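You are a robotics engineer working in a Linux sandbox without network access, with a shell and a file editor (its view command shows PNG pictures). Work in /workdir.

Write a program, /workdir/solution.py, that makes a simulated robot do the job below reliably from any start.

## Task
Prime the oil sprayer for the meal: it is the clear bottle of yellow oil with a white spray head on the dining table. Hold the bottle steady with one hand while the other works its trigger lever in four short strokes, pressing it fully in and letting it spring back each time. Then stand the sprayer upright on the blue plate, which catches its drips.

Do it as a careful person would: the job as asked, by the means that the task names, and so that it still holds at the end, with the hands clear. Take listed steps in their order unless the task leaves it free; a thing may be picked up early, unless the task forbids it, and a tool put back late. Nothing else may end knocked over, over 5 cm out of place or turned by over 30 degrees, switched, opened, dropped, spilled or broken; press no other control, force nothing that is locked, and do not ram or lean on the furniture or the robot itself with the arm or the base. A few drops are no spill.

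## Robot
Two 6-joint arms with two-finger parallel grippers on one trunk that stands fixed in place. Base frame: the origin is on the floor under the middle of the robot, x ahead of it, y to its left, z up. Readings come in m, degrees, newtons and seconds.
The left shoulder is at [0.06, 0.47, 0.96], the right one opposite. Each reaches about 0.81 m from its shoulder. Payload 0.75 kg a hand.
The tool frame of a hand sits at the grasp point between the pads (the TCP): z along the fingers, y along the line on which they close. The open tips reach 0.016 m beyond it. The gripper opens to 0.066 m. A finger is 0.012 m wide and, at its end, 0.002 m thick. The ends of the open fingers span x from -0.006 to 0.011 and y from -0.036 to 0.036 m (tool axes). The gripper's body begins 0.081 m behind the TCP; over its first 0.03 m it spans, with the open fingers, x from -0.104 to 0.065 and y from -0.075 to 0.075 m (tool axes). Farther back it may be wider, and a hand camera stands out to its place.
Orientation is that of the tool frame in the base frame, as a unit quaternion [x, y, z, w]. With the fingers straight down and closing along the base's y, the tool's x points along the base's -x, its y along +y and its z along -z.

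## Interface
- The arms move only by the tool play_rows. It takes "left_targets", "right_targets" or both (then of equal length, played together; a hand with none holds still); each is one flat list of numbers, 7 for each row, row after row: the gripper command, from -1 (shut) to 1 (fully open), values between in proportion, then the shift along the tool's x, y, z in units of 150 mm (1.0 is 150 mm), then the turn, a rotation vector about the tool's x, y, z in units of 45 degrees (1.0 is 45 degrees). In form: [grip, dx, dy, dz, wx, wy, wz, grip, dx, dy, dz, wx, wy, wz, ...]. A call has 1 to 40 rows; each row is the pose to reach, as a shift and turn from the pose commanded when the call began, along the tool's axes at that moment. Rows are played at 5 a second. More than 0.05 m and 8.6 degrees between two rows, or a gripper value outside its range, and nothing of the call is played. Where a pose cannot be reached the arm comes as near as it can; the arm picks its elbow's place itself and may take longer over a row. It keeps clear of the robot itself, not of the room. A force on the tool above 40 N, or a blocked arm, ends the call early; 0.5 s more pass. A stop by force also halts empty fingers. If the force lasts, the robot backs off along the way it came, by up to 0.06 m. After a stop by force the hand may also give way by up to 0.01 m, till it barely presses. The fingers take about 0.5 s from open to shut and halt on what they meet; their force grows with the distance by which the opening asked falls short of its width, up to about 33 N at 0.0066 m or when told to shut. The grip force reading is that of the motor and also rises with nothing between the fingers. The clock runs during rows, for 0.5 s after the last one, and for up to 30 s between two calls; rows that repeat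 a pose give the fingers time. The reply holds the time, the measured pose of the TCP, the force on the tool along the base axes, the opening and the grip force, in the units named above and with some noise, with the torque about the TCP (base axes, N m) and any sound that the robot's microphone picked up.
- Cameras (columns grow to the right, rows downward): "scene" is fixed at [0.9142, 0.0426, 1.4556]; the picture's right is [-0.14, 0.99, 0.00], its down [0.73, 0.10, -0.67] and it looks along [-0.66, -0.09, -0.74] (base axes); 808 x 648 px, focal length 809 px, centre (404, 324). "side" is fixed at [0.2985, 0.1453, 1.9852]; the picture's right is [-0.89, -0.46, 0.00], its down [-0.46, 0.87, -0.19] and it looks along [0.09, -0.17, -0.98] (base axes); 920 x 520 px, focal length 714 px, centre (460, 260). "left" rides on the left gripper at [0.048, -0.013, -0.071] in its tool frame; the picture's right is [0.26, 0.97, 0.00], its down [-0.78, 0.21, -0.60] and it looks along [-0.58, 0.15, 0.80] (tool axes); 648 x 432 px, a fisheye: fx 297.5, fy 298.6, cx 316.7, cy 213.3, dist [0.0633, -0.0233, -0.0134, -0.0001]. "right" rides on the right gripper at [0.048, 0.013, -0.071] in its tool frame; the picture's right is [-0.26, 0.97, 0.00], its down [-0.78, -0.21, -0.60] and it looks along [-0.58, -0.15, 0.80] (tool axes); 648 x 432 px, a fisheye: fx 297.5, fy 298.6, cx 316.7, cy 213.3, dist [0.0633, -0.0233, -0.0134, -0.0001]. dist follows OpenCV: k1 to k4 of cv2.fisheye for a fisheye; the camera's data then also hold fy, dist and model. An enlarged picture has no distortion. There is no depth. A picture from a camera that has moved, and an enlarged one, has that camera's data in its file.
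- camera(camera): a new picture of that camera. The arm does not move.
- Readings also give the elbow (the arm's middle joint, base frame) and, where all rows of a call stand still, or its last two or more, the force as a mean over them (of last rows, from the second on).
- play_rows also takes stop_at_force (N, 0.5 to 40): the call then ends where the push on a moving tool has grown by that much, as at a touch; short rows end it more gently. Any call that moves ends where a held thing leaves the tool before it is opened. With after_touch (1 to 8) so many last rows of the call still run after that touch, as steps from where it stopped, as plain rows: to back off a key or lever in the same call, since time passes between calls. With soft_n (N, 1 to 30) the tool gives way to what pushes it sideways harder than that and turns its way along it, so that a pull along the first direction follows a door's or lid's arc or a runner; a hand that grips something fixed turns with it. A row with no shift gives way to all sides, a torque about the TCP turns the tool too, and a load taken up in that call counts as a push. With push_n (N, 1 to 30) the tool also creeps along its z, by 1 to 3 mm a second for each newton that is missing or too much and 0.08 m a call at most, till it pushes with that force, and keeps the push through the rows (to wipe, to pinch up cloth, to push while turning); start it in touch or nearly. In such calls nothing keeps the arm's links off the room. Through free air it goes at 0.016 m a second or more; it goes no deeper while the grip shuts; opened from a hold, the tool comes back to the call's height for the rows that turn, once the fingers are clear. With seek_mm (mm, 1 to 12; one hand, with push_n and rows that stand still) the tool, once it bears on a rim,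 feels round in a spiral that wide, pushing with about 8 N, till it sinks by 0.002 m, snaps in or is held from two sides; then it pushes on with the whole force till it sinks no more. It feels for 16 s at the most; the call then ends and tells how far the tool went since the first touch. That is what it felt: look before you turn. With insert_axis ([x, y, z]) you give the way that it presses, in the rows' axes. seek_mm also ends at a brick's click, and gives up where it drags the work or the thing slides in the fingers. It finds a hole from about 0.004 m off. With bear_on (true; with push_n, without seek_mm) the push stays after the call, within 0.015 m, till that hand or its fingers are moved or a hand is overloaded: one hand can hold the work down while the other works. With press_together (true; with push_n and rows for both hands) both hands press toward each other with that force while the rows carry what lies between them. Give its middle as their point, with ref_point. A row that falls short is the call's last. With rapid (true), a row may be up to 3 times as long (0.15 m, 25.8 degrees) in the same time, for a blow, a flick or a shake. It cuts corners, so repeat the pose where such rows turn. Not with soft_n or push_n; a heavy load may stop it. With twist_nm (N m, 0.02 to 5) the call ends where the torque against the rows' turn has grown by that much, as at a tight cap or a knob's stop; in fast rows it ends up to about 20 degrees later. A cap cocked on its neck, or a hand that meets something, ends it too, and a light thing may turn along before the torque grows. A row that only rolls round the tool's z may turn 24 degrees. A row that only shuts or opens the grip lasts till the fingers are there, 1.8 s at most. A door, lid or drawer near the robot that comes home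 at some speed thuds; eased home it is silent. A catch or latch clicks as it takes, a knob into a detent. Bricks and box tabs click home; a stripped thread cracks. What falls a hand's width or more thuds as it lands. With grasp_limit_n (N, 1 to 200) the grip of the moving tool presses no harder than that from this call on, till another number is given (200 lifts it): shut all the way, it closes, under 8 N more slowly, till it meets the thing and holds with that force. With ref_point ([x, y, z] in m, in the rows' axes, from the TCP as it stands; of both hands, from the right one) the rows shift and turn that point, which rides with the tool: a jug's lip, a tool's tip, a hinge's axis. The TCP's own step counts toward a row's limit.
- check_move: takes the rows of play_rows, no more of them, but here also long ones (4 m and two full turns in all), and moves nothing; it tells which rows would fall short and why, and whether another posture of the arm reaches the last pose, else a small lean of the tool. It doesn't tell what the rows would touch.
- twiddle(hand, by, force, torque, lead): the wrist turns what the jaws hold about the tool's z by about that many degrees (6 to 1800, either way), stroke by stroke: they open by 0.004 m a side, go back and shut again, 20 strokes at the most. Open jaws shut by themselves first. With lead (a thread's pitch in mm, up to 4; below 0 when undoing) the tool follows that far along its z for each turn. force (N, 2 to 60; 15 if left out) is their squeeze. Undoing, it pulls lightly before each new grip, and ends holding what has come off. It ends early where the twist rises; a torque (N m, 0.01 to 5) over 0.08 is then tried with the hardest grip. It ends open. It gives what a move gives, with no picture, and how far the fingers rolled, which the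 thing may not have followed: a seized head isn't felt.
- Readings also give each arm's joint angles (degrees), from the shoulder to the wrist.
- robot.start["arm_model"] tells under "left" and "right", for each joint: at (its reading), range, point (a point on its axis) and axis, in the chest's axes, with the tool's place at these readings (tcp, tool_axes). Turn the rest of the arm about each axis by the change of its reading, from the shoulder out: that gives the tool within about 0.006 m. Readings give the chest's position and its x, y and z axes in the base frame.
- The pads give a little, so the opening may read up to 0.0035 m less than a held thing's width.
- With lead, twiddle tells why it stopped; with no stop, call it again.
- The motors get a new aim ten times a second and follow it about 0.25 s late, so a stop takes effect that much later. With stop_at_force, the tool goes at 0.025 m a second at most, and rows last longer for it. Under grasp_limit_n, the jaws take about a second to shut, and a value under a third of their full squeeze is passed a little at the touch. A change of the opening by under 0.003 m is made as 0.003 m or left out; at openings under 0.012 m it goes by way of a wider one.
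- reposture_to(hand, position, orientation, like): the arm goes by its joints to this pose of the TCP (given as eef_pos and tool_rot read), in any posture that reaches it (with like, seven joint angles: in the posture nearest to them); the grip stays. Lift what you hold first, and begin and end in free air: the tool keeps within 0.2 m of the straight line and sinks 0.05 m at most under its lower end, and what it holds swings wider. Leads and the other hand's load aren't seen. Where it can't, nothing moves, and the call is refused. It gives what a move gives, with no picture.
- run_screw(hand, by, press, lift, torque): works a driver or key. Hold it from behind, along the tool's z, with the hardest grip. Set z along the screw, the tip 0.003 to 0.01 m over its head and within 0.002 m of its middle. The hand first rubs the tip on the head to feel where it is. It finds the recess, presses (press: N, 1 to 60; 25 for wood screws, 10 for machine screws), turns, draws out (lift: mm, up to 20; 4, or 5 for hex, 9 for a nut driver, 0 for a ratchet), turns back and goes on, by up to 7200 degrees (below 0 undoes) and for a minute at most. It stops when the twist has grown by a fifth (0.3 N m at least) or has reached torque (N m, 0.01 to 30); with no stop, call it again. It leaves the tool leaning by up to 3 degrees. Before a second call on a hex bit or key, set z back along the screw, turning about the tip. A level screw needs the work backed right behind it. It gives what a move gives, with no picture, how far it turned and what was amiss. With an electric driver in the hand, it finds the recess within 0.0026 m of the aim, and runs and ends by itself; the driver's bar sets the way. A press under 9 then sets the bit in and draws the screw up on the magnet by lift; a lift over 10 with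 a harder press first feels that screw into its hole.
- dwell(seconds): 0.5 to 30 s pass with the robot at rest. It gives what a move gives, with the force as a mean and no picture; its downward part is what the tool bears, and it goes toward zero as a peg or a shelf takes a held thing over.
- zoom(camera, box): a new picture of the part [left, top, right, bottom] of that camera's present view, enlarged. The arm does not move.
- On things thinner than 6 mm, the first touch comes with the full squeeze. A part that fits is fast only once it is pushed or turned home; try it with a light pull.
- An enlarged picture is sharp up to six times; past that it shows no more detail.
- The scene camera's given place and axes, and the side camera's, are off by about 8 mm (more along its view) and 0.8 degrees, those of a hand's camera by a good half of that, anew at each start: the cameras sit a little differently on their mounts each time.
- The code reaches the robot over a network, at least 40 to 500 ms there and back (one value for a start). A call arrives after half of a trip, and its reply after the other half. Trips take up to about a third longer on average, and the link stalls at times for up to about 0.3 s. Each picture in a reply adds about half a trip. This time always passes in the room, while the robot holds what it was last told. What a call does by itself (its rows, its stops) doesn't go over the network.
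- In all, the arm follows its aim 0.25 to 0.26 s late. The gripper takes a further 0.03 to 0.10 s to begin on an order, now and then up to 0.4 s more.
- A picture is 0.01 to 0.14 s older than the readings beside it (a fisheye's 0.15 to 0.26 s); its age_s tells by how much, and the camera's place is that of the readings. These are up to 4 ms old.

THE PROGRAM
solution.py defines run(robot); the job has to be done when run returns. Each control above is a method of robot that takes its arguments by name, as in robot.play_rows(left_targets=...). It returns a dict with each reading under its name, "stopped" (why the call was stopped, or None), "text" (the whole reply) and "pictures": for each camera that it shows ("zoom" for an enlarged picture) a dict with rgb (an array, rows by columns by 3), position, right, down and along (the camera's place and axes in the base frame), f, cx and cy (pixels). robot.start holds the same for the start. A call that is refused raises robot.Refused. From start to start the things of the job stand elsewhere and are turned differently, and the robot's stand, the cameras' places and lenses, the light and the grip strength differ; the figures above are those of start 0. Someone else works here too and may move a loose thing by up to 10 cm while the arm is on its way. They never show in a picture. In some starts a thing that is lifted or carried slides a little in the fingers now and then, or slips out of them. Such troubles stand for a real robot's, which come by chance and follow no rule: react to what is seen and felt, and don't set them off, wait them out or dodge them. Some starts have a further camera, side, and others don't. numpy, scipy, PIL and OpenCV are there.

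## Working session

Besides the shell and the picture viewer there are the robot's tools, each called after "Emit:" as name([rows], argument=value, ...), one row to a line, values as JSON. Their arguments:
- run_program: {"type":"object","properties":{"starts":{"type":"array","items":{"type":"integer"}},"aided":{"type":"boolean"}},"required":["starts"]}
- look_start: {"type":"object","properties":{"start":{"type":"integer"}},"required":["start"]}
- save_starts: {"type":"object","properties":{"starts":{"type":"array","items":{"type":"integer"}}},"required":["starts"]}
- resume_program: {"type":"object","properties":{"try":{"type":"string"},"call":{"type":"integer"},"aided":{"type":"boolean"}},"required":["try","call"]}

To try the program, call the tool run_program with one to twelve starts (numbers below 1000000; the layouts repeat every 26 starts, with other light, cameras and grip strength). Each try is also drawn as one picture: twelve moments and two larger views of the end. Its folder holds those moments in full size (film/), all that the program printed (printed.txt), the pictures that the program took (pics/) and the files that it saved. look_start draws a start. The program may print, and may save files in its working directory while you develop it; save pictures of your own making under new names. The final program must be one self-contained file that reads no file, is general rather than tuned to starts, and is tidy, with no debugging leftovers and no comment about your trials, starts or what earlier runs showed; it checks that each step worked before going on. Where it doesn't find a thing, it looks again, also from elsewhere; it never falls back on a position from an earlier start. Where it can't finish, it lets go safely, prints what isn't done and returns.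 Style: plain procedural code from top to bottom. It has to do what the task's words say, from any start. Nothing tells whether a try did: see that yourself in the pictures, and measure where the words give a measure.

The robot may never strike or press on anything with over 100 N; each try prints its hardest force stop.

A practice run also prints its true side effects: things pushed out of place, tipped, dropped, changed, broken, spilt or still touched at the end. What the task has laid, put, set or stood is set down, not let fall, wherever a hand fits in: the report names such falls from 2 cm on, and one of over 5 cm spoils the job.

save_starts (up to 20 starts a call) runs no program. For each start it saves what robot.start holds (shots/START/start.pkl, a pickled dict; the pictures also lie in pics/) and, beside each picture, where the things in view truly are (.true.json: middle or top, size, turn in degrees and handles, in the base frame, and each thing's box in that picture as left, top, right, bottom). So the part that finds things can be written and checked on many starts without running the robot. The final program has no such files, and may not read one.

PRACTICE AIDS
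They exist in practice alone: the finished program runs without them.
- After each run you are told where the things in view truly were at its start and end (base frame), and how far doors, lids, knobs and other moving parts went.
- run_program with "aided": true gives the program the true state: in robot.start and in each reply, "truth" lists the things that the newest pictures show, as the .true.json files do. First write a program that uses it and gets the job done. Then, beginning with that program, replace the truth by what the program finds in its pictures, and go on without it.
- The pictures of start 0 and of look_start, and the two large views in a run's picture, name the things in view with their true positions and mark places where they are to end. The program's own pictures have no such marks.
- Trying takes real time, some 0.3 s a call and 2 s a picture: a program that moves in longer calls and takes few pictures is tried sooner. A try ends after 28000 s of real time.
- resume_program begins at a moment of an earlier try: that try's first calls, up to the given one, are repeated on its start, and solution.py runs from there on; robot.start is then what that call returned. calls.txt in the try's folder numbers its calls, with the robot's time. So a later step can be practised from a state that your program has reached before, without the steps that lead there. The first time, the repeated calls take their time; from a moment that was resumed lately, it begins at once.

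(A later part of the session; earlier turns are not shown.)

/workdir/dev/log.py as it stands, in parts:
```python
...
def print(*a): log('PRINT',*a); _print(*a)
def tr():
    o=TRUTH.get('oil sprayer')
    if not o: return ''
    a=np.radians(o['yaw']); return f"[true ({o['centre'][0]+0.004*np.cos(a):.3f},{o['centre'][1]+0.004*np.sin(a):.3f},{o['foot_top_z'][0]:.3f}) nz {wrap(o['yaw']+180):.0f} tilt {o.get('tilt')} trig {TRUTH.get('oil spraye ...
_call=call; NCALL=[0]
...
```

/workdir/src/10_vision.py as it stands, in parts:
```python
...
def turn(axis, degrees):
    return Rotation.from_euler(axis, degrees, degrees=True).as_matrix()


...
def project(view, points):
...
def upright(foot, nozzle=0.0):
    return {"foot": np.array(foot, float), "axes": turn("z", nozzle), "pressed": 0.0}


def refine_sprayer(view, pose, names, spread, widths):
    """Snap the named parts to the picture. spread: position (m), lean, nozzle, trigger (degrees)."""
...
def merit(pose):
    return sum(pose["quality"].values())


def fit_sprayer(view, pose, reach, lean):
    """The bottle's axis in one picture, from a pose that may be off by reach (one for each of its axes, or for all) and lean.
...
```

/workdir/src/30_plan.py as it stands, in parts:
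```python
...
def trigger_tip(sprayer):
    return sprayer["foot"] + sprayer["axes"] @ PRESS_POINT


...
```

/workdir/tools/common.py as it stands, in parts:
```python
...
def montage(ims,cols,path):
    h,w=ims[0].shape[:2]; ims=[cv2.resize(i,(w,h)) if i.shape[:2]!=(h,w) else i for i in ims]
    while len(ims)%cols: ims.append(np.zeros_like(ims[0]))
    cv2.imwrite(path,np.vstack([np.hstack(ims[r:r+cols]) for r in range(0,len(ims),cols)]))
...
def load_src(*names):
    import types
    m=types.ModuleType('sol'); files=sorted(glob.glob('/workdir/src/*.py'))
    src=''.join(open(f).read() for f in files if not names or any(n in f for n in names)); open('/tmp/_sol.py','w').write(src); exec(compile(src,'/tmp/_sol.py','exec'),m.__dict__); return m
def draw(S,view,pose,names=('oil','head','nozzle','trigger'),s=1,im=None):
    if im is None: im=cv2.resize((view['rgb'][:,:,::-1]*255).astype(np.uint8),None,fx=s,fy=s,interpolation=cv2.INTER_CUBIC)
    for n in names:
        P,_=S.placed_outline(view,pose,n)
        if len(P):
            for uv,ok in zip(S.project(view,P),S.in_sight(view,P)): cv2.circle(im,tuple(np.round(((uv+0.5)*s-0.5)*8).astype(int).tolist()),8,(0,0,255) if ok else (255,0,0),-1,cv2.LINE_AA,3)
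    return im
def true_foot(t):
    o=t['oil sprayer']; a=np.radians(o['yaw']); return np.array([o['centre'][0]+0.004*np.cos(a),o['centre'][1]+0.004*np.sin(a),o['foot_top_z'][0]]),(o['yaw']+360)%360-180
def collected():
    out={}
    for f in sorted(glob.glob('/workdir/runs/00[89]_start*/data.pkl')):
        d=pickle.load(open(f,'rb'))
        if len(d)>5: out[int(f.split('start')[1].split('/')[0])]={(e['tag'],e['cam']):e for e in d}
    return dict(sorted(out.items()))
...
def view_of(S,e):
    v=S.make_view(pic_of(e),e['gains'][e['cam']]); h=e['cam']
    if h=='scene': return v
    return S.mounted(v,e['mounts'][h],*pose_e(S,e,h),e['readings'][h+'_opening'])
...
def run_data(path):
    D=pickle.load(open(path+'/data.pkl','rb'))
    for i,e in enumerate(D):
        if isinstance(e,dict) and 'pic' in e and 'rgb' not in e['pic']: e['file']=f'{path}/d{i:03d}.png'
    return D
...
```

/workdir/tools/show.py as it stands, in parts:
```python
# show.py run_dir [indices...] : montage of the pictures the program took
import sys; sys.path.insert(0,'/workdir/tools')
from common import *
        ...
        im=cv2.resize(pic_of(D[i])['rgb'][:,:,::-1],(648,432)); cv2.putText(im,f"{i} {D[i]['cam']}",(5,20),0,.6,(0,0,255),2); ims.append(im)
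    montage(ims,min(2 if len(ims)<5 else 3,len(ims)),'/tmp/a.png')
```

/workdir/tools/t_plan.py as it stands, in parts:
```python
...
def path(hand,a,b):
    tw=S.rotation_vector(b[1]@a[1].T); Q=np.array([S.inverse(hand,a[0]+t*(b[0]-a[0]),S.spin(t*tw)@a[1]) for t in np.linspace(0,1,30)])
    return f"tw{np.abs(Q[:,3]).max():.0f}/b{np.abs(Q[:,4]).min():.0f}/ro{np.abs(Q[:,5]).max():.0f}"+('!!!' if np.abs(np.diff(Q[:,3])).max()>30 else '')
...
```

```bash
cd /workdir; cat > tools/hv.py <<'EOF'
# hv.py run:idx ... : pictures with the last fit that the program made in them (-r: refit with the present source)
import sys; sys.path.insert(0,'/workdir/tools')
from common import *
S=load_src(); ims=[]; np.set_printoptions(suppress=True); args=[a for a in sys.argv[1:] if a[0]!='-']
for a in args:
    r,i=a.split(':'); e=run_data('/workdir/runs/'+r)[int(i)]; v=view_of(S,e); f,nz=true_foot(e['truth'])
    F=max(e['fits'],key=lambda F:S.merit(F['result'])) if e.get('fits') else None
    p=S.upright(f,nz) if not F else S.fit_sprayer(v,F['start'],*F['args']) if '-r' in sys.argv else F['result']
    print(a,e['tag'],np.round(p['foot']-f,3),np.round(np.degrees(p['axes'][:2,2]),1),{k:round(float(x),2) for k,x in p.get('quality',{}).items()})
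    if '-y' in sys.argv: v=dict(v,rgb=np.repeat(v['yellow'][...,None],3,2))
    im=draw(S,v,p,('oil','head')); 
    if e['cam']=='scene':
        c=np.clip(S.project(v,f+[0,0,.1]).astype(int),[162,108],v['size']-[162,108]); im=cv2.resize(im[c[1]-108:c[1]+108,c[0]-162:c[0]+162],None,fx=2,fy=2)
    cv2.putText(im,a,(5,425),0,.5,(0,255,0),1); ims.append(im)
montage(ims,min(2 if len(ims)<5 else 3,len(ims)),'/tmp/a.png')
EOF
python tools/hv.py 027_start12:11 027_start12:24 027_start12:37 027_start12:38 027_start12:53 027_start12:66
```

```text
027_start12:11 grasp [-0.013 -0.007  0.01 ] [-1.2  2.8] {'oil': 0.56, 'head': 0.36, 'match': 1.07}
027_start12:24 grasp [-0.014 -0.009  0.01 ] [-2.   3.8] {'oil': 0.43, 'head': 0.3, 'match': 0.9}
027_start12:37 grasp [-0.017 -0.008  0.009] [0.4 2.7] {'oil': 0.57, 'head': 0.37, 'match': 1.18}
027_start12:38 carry [-0.015 -0.025  0.01 ] [-0.6  8.2] {'oil': 0.64, 'head': 0.52, 'match': 0.96}
027_start12:53 carry [-0.01  -0.022  0.01 ] [-2.5  7. ] {'oil': 0.5, 'head': 0.49, 'match': 1.04}
027_start12:66 straighten [-0.011  0.002  0.041] [-0.5  0.9] {'oil': 0.12, 'head': 0.38, 'match': 0.38}
```

View /tmp/a.png

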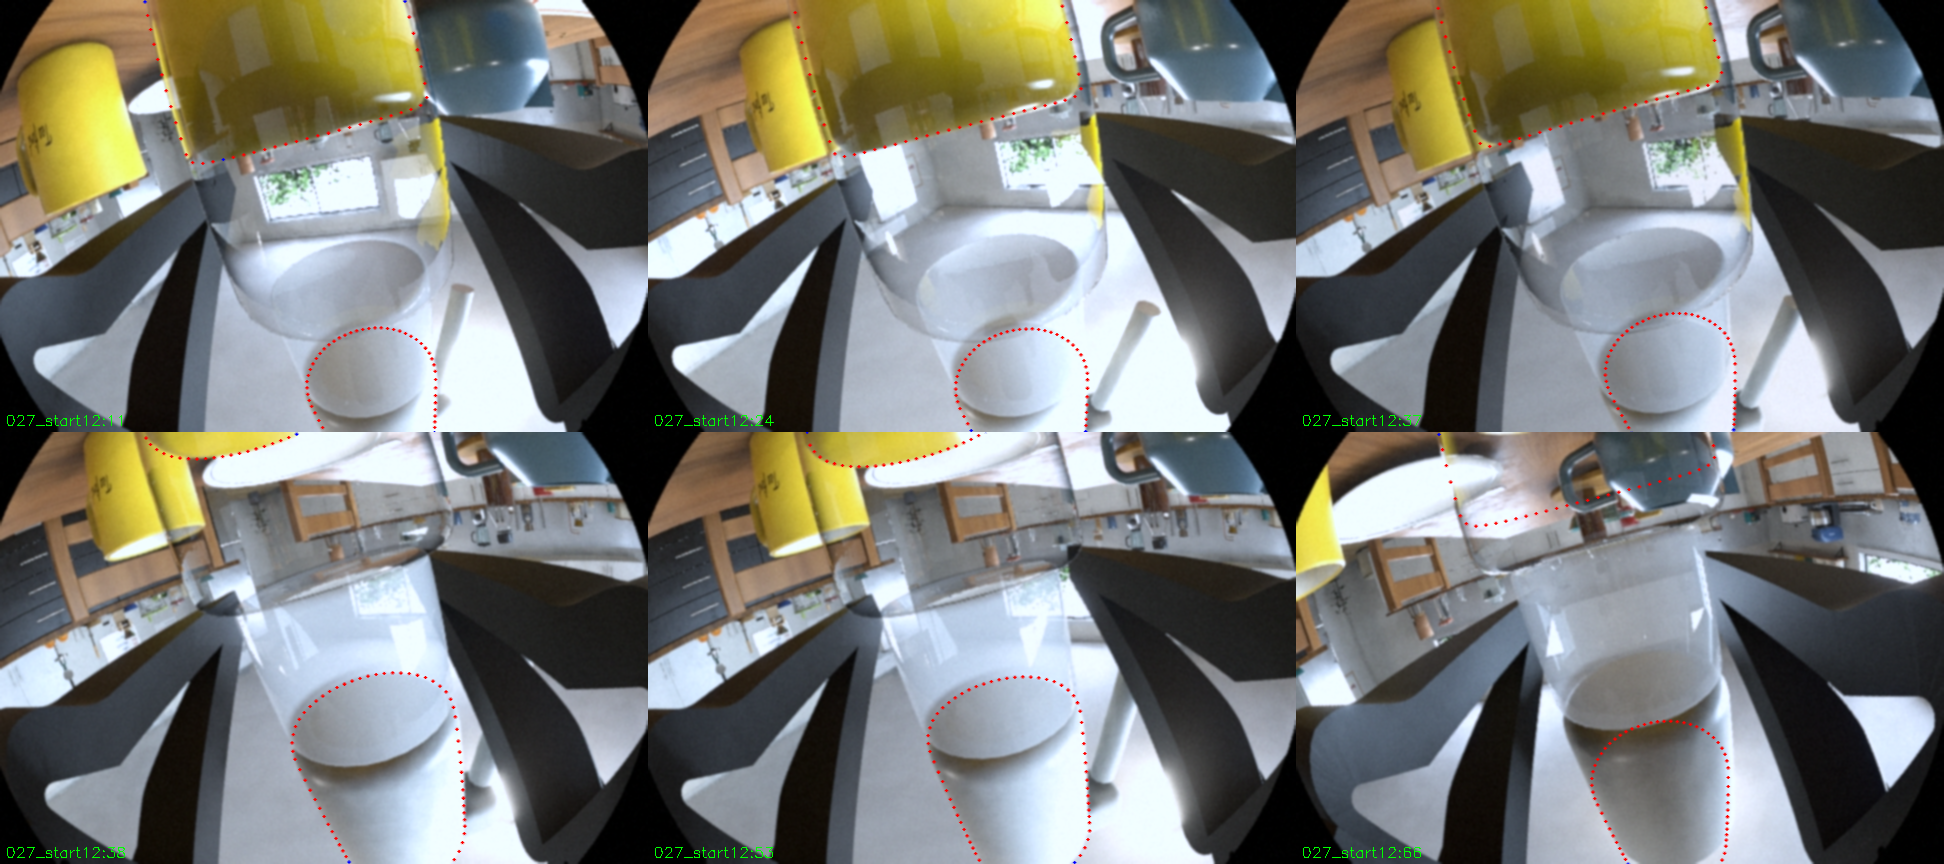

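```bash
cd /workdir; cat > tools/tv.py <<'EOF'
# tv.py run:idx ... : holder pictures with the trigger's outline at its true angle
import sys; sys.path.insert(0,'/workdir/tools')
from common import *
S=load_src(); ims=[]; np.set_printoptions(suppress=True)
for a in sys.argv[1:]:
    r,i=a.split(':'); e=run_data('/workdir/runs/'+r)[int(i)]; v=view_of(S,e)
    p=e['fits'][-1]['result']; p=S.refine_sprayer(v,p,["oil","head","nozzle"],(0.002,1,3,0.01),[4,3,2]); p['pressed']=e['truth']['oil sprayer trigger']['now']
    im=draw(S,v,p); cv2.putText(im,f"{a} {p['pressed']}",(5,20),0,.5,(0,255,0),1); ims.append(im)
montage(ims,min(2 if len(ims)<5 else 3,len(ims)),'/tmp/a.png')
EOF
python tools/tv.py 027_start13:23 027_start13:53 027_start13:50 027_start24:19 027_start24:20 027_start24:45; sed -n '/>prime/,/PRINT/p' runs/027_start24/log.txt | head -24 | cut -c1-200
```

```text
>prime #28
  >approach_trigger #28 left 90.78
    travel l [0.506 0.036 1.146] F[-21  11  -7] o0.066 err [0.8 0.3 0.9] q[28.9, 30.8, 0.0, 55.1, -112.8, -62.7, 76.0] t51.3
    travel l [0.47  0.055 0.938] F[2 0 5] o0.066 err [-0.1 -0.5  0.6] q[29.1, 37.7, 0.0, 76.3, -113.1, -62.8, 76.2] t52.5
    fit [15] foot [ 0.4899 -0.0949  0.7568] lean [-1.1  7.4] nz 167.6 q [0.37, 0.5, 1.48]
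    drive l [0.443 0.056 0.916] F[-7  4  0] o0.066 err [ 0.1  0.3 -1.9] [0.4 0.2 0.2] t57.1 [true (0.501,-0.086,0.777) nz 169 tilt 3 trig -0.0]
    drive l [0.425 0.012 0.923] F[-2  2  0] o0.066 err [-0.5 -0.5  3.5] [-0.4 -0.3 -0. ] t59.9 [true (0.501,-0.085,0.777) nz 169 tilt 3 trig -0.0]
    set_grip l [0.425 0.012 0.923] F[-4  2  1] o0.0 [true (0.501,-0.085,0.778) nz 169 tilt 3 trig -0.0]
  <approach_trigger [ 0.4055 -0.0677  0.9305]
  trigger_angle 0.75 grip point in tool [-2.9  0.1 -0.9] axis [-55.2  -0.4 -15.4] nozzle 91.0 [true (0.501,-0.085,0.778) nz 169 tilt 3 trig -0.0] [18] push 8.0 F [5.0, 4.0] o0.0572 
  drive l [ 0.406 -0.068  0.929] F[ 8 -7 -2] o0.0 err [ 0.2  0.2 -1.6] [ 0.   0.2 -0.1] t65.4 [true (0.501,-0.085,0.778) nz 169 tilt 3 trig -0.0]
  >stroke #38 left 1.0
    trigger_angle 0.75 grip point in tool [-3.   0.1 -0.8] axis [-55.2  -0.4 -15.4] nozzle 91.3 [true (0.490,-0.075,0.777) nz 171 tilt 3 trig -0.0] [19] push 8.0 F [6.0, 5.0] o0.0572 
    trigger_angle 1.5 grip point in tool [-2.9  0.1 -0.9] axis [-55.2  -0.4 -15.4] nozzle 91.3 [true (0.490,-0.075,0.778) nz 171 tilt 3 trig -0.0] [20] push 12.5 F [13.0, 11.0] o0.0572 
PRINT Starting again: the trigger does not go fully in
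>prime #83
  >approach_trigger #83 left 88.339
    travel l [0.559 0.185 1.34 ] F[-12  11  -5] o0.0658 err [-0.4  2.1  2.1] q[34.3, 5.5, 0.0, 70.9, -56.6, 15.6, 42.0] t140.9
    travel l [0.507 0.04  1.15 ] F[-21  10  -6] o0.0658 err [ 0.8 -0.2  1.3] q[28.6, 30.4, 0.0, 55.3, -112.8, -62.6, 76.0] t143.2
    travel l [0.507 0.04  1.15 ] F[-21  10  -6] o0.0658 err [ 0.8 -0.2  1.3] q[28.6, 30.4, 0.0, 55.3, -112.8, -62.6, 76.0] t143.2
    travel l [0.472 0.06  0.941] F[ 1 -2  5] o0.0658 err [1.7 0.4 0.5] q[28.5, 37.2, 0.0, 76.6, -113.3, -62.9, 76.3] t144.4
    fit [36] foot [ 0.5083 -0.0839  0.7661] lean [-1.4 -1.3] nz 165.3 q [0.44, 0.73, 1.46]
    drive l [0.459 0.042 0.946] F[-4  4 -1] o0.0658 err [-1.4 -0.4 -1.9] [0.2 0.5 0.2] t148.3 [true (0.519,-0.086,0.790) nz 166 tilt 0 trig -0.0]
    drive l [0.446 0.003 0.952] F[ 3 -2 -1] o0.0658 err [-1.4 -0.6  1.5] [-0.3 -0.2 -0.4] t150.9 [true (0.519,-0.086,0.790) nz 166 tilt 0 trig -0.0]
```

View /tmp/a.png

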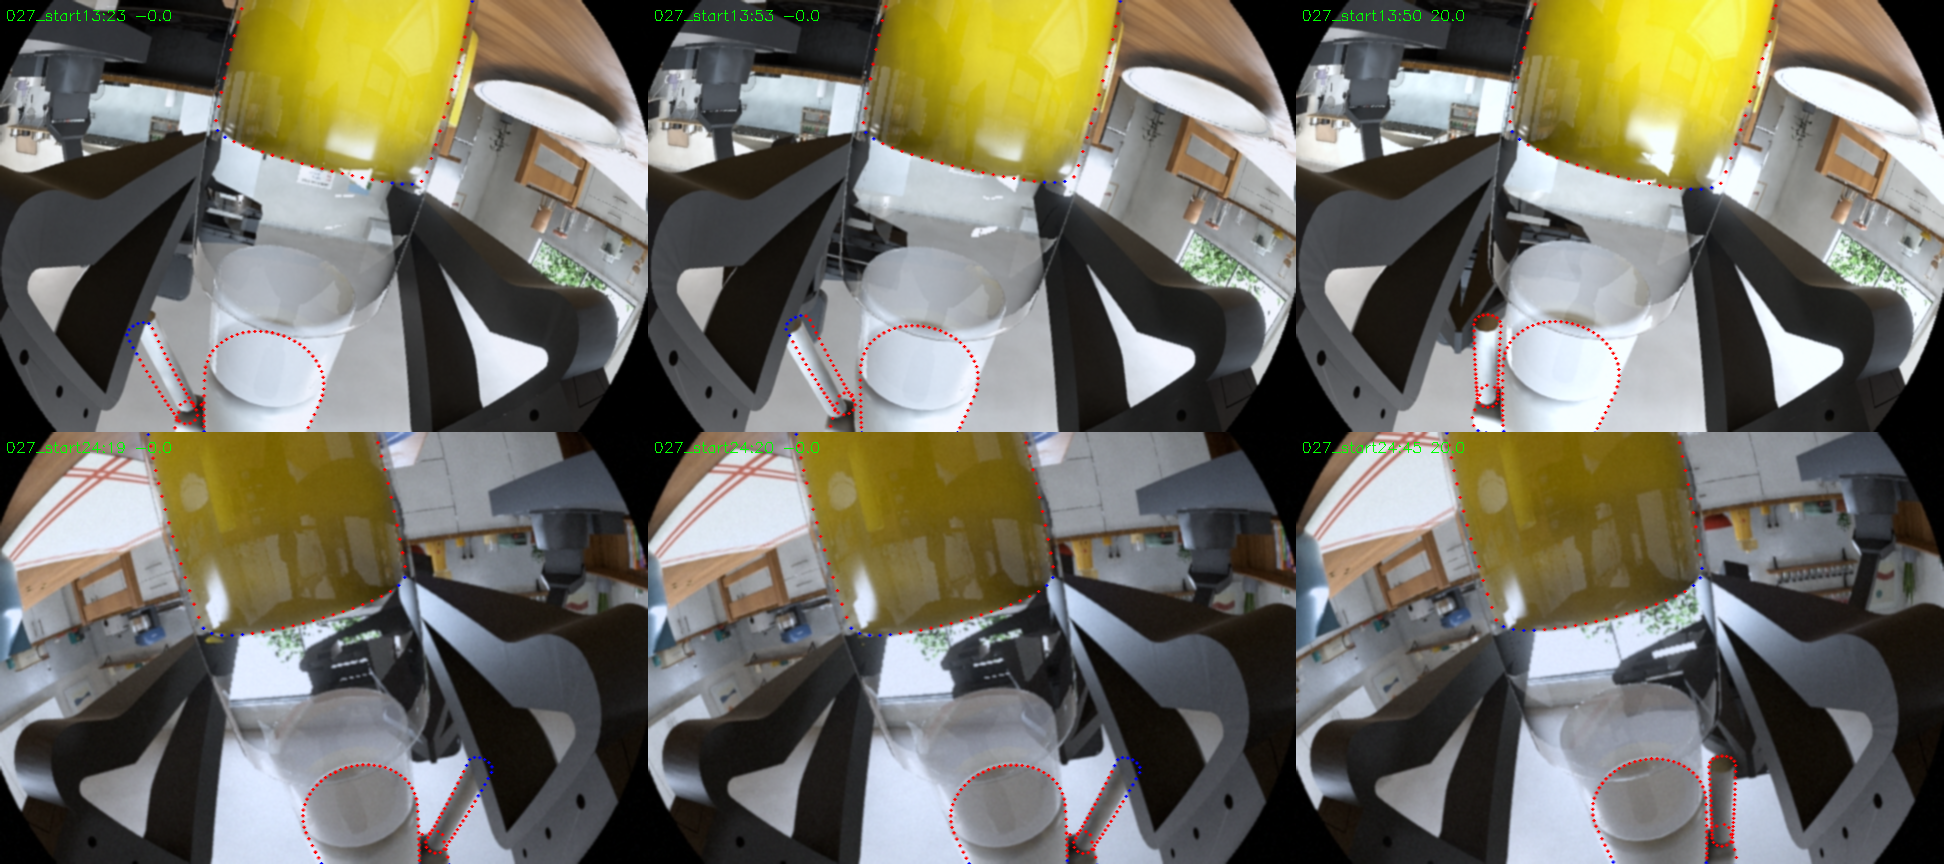

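```bash
cd /workdir; python tools/hv.py 027_start24:15 027_start24:16 027_start24:17 027_start24:36 027_start24:37 027_start24:38
```

```text
027_start24:15 prime/approach_trigger [-0.021 -0.017 -0.022] [-1.1  7.4] {'oil': 0.37, 'head': 0.5, 'match': 1.48}
027_start24:16 prime/approach_trigger [0. 0. 0.] [0. 0.] {}
027_start24:17 prime/approach_trigger [0. 0. 0.] [0. 0.] {}
027_start24:36 prime/approach_trigger [-0.015  0.002 -0.019] [-1.4 -1.3] {'oil': 0.44, 'head': 0.73, 'match': 1.46}
027_start24:37 prime/approach_trigger [0. 0. 0.] [0. 0.] {}
027_start24:38 prime/approach_trigger [0. 0. 0.] [0. 0.] {}
```

View /tmp/a.png

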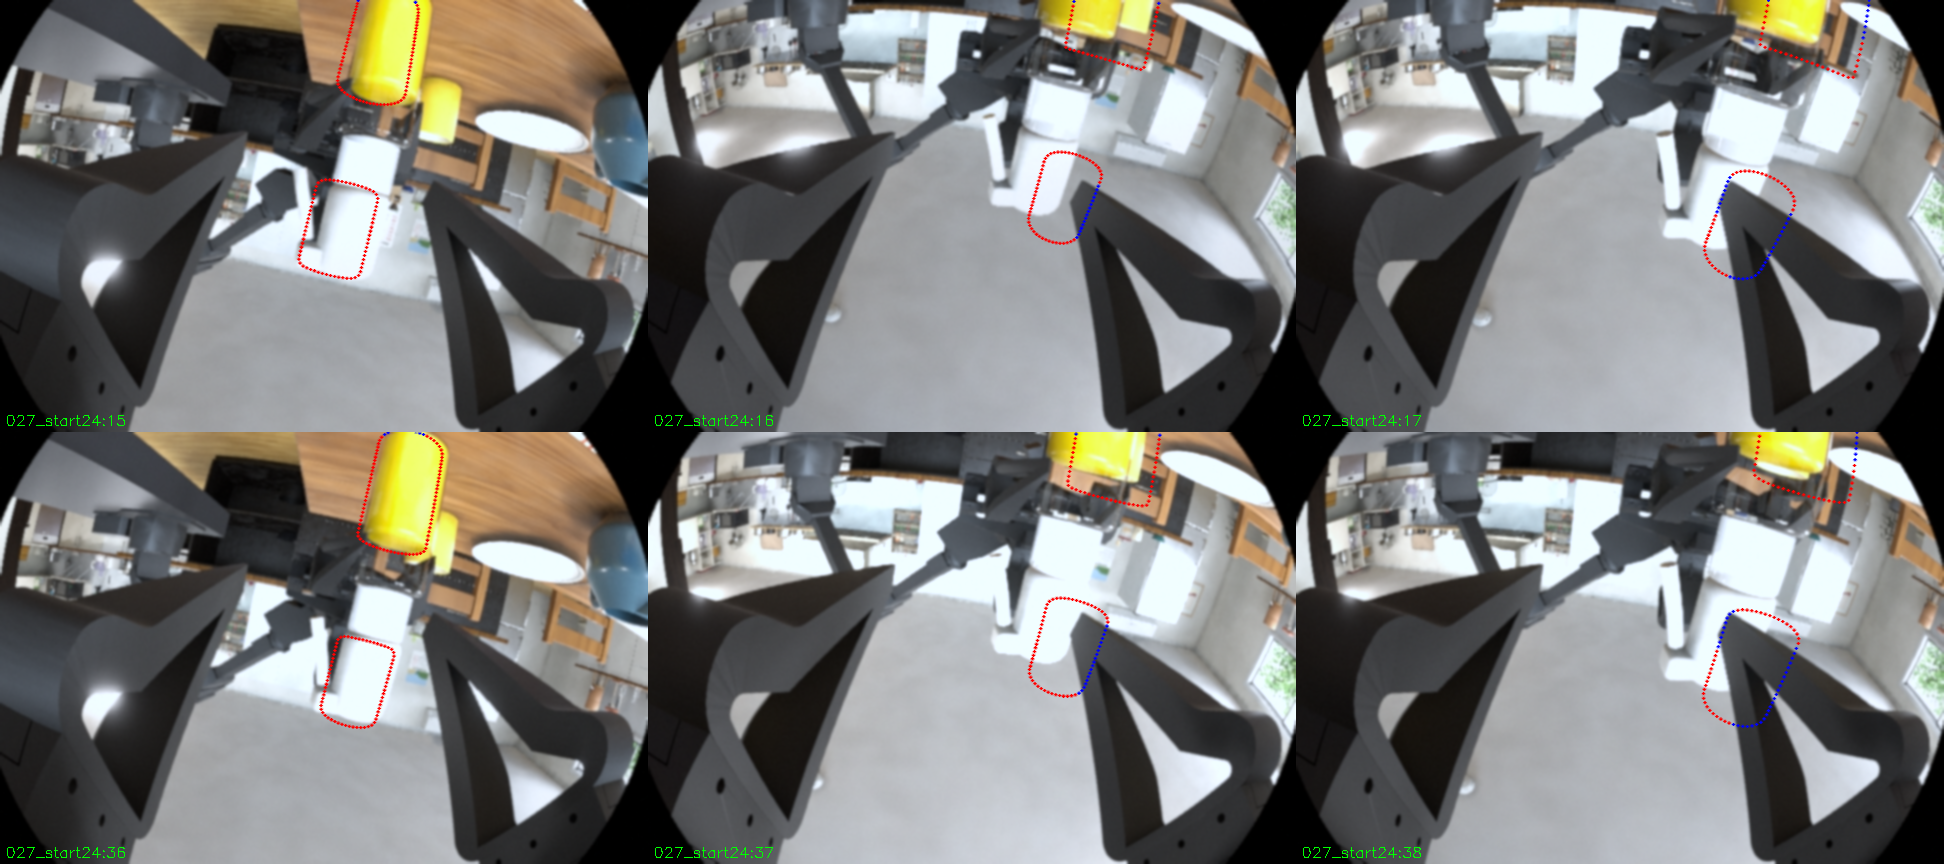

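```bash
cd /workdir; cat > tools/t_near.py <<'EOF'
import sys; sys.path.insert(0,'/workdir/tools')
from common import *
from multiprocessing import Pool
S=load_src(); np.set_printoptions(suppress=True,linewidth=200,precision=1)
jobs=[]
for r in sorted(glob.glob('/workdir/runs/0*/data.pkl')):
    if int(r.split('/')[-2][:3])<int(sys.argv[1]): continue
    D=run_data(r[:-9]); grp=[]
    for i,e in enumerate(D+[{'tag':''}]):
        if not isinstance(e,dict): break
        if e['tag'].endswith('approach_trigger'): grp.append((i,e))
        elif grp: jobs.append((r.split('/')[-2],grp)); grp=[]
def one(j):
    name,grp=j; out=[]; f,nz=true_foot(grp[0][1]['truth']); p=S.upright(f,nz); ims=[]
    R=S.turn('z',nz); t0=S.trigger_tip(p); p=S.upright(f,nz)
    for k,(i,e) in enumerate(grp):
        v=view_of(S,e)
        q=S.fit_sprayer(v,p,*((.06,7) if k==0 else (.02,7)))
        q2=S.refine_sprayer(v,q,['oil','head','nozzle','trigger'],(0.004,3,3,0.01),[4,3,2,2])
        out.append(f"{(S.trigger_tip(q)-t0)@R*1e3}{(S.trigger_tip(q2)-t0)@R*1e3} m{S.merit(q):.1f} t{q2['quality'].get('trigger',0):.1f}")
        if k==0: p=q2
        ims.append(draw(S,v,q2))
    return f"{name}:{grp[0][0]} "+' | '.join(out),ims
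with Pool(2) as pool: R=pool.map(one,jobs)
for r in R: print(r[0])
pickle.dump(R,open('/tmp/near.pkl','wb'))
EOF
export OMP_NUM_THREADS=1 OPENBLAS_NUM_THREADS=1; python tools/t_near.py 20
```

```text
021_start0:9 [5.4 2.5 5.8][5.5 1.4 4.4] m2.9 t0.6 | [ 3.6 -1.2  4.5][ 4.2 -0.3  4.2] m2.9 t0.6 | [ 3.7 -1.1  5.7][ 3.8 -1.3  5.8] m2.5 t0.7
021_start10:8 [-20.2 -26.7  -9.2][-20.9 -33.5 -10.3] m2.9 t0.3 | [-24.4 -24.7  -6.2][-23.3 -21.6  -4.1] m2.6 t0.8 | [-22.  -23.8  -4.6][-21.2 -22.   -2. ] m2.2 t0.8
021_start12:12 [-0.  -4.9 -4.4][-0.5 -4.4 -3.9] m2.1 t0.0
021_start24:9 [ 12.1 -22.4 -33.1][ 11.7 -22.3 -33.3] m2.8 t0.6
021_start25:8 [-14.3  -9.7  -3.6][-16.   -6.5  -1.2] m2.9 t0.9 | [-13.8  -4.4  -9.9][-13.2  -4.5 -10. ] m2.4 t0.5 | [-10.2  -6.  -16.2][-10.6  -4.  -11.2] m2.2 t0.7
021_start4:8 [ 12.5  -0.9 -11.6][ 12.9  -0.6 -11.9] m3.1 t0.8 | [8.5 5.4 0.3][9.4 5.5 0.4] m2.5 t0.9 | [10.   5.6 -3.9][ 9.9  5.1 -0.8] m2.4 t0.8
021_start6:8 [-11.  -14.6   5.4][-10.  -13.6   4.5] m2.9 t0.6 | [-17.9 -21.1  10. ][-17.1 -20.1  10.3] m2.4 t0.9 | [-16.2 -17.6  12.1][-16.1 -16.8  12.9] m2.1 t0.8
021_start8:8 [  3.  -15.6   7.8][  2.2 -11.9   9.2] m3.0 t0.8 | [  1.7 -11.6  14.3][  1.3 -11.2  16.3] m2.8 t0.7 | [ 0.6 -6.6 19.8][  0.7 -10.   17.1] m2.1 t0.8
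024_start25:9 [-14.8 -10.2  -4.9][-16.   -7.9  -3. ] m3.0 t0.9 | [-18.7   1.3  -2.2][-15.5  -1.2  -5.1] m2.6 t0.5 | [-10.6  -6.  -14.1][-11.1  -3.9  -9.3] m2.2 t0.7
027_start13:20 [36.1 -7.1 -1.7][35.8 -8.3 -1.2] m2.7 t0.9 | [ 33.8 -34.3   4.8][ 34.8 -32.6   5.6] m2.7 t0.5 | [ 29.5 -36.3  -2.3][ 29.1 -36.2  -1.6] m2.3 t0.1
027_start13:41 [38.6 -6.6 -3. ][38.5 -7.4 -2.9] m2.8 t0.9 | [ 41.  -11.3   4.1][ 41.7 -10.4   3.1] m2.7 t0.7 | [ 41.7 -12.2   6.5][ 41.3 -11.2   6. ] m2.4 t0.5
027_start13:71 [38.7 -5.5 -3.2][38.5 -5.7 -2.5] m2.9 t0.8 | [ 37.7 -26.9   6. ][ 38.2 -26.    6.5] m2.7 t0.3 | [ 35.6 -18.9   2.3][ 35.9 -20.    3.3] m2.3 t0.3
027_start2:34 [  1.4   4.  -13.9][  2.1   3.2 -14.4] m2.7 t0.6 | [ 5.2 -6.1 -9. ][ 2.1 -0.4 -8. ] m2.2 t0.8 | [  1.9   3.5 -13.7][  2.4   4.6 -11.5] m2.3 t0.7
027_start24:15 [ 15.9  -4.3 -21.4][ 14.7  -6.8 -21.4] m2.8 t0.8 | [ 19.   15.1 -14.9][ 20.3  14.  -15.8] m2.4 t0.9 | [ 18.9  12.8 -22. ][ 19.4  12.8 -17.8] m2.5 t0.6
027_start24:36 [ 14.    5.2 -25. ][ 12.5   7.6 -23.1] m2.6 t0.7 | [ 15.6  15.6 -19.1][ 15.3  14.7 -19.3] m2.3 t0.6 | [ 14.4  15.5 -16.7][ 14.1  14.7 -15.1] m2.4 t0.9
027_start3:14 [-22.7  -8.6  13.4][-21.9  -9.7  12. ] m2.9 t0.8 | [-25.1 -12.3   4. ][-24.3 -12.5   3.3] m2.5 t0.4 | [-22.  -13.3   8. ][-23.  -10.2   8.7] m1.9 t0.7
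```

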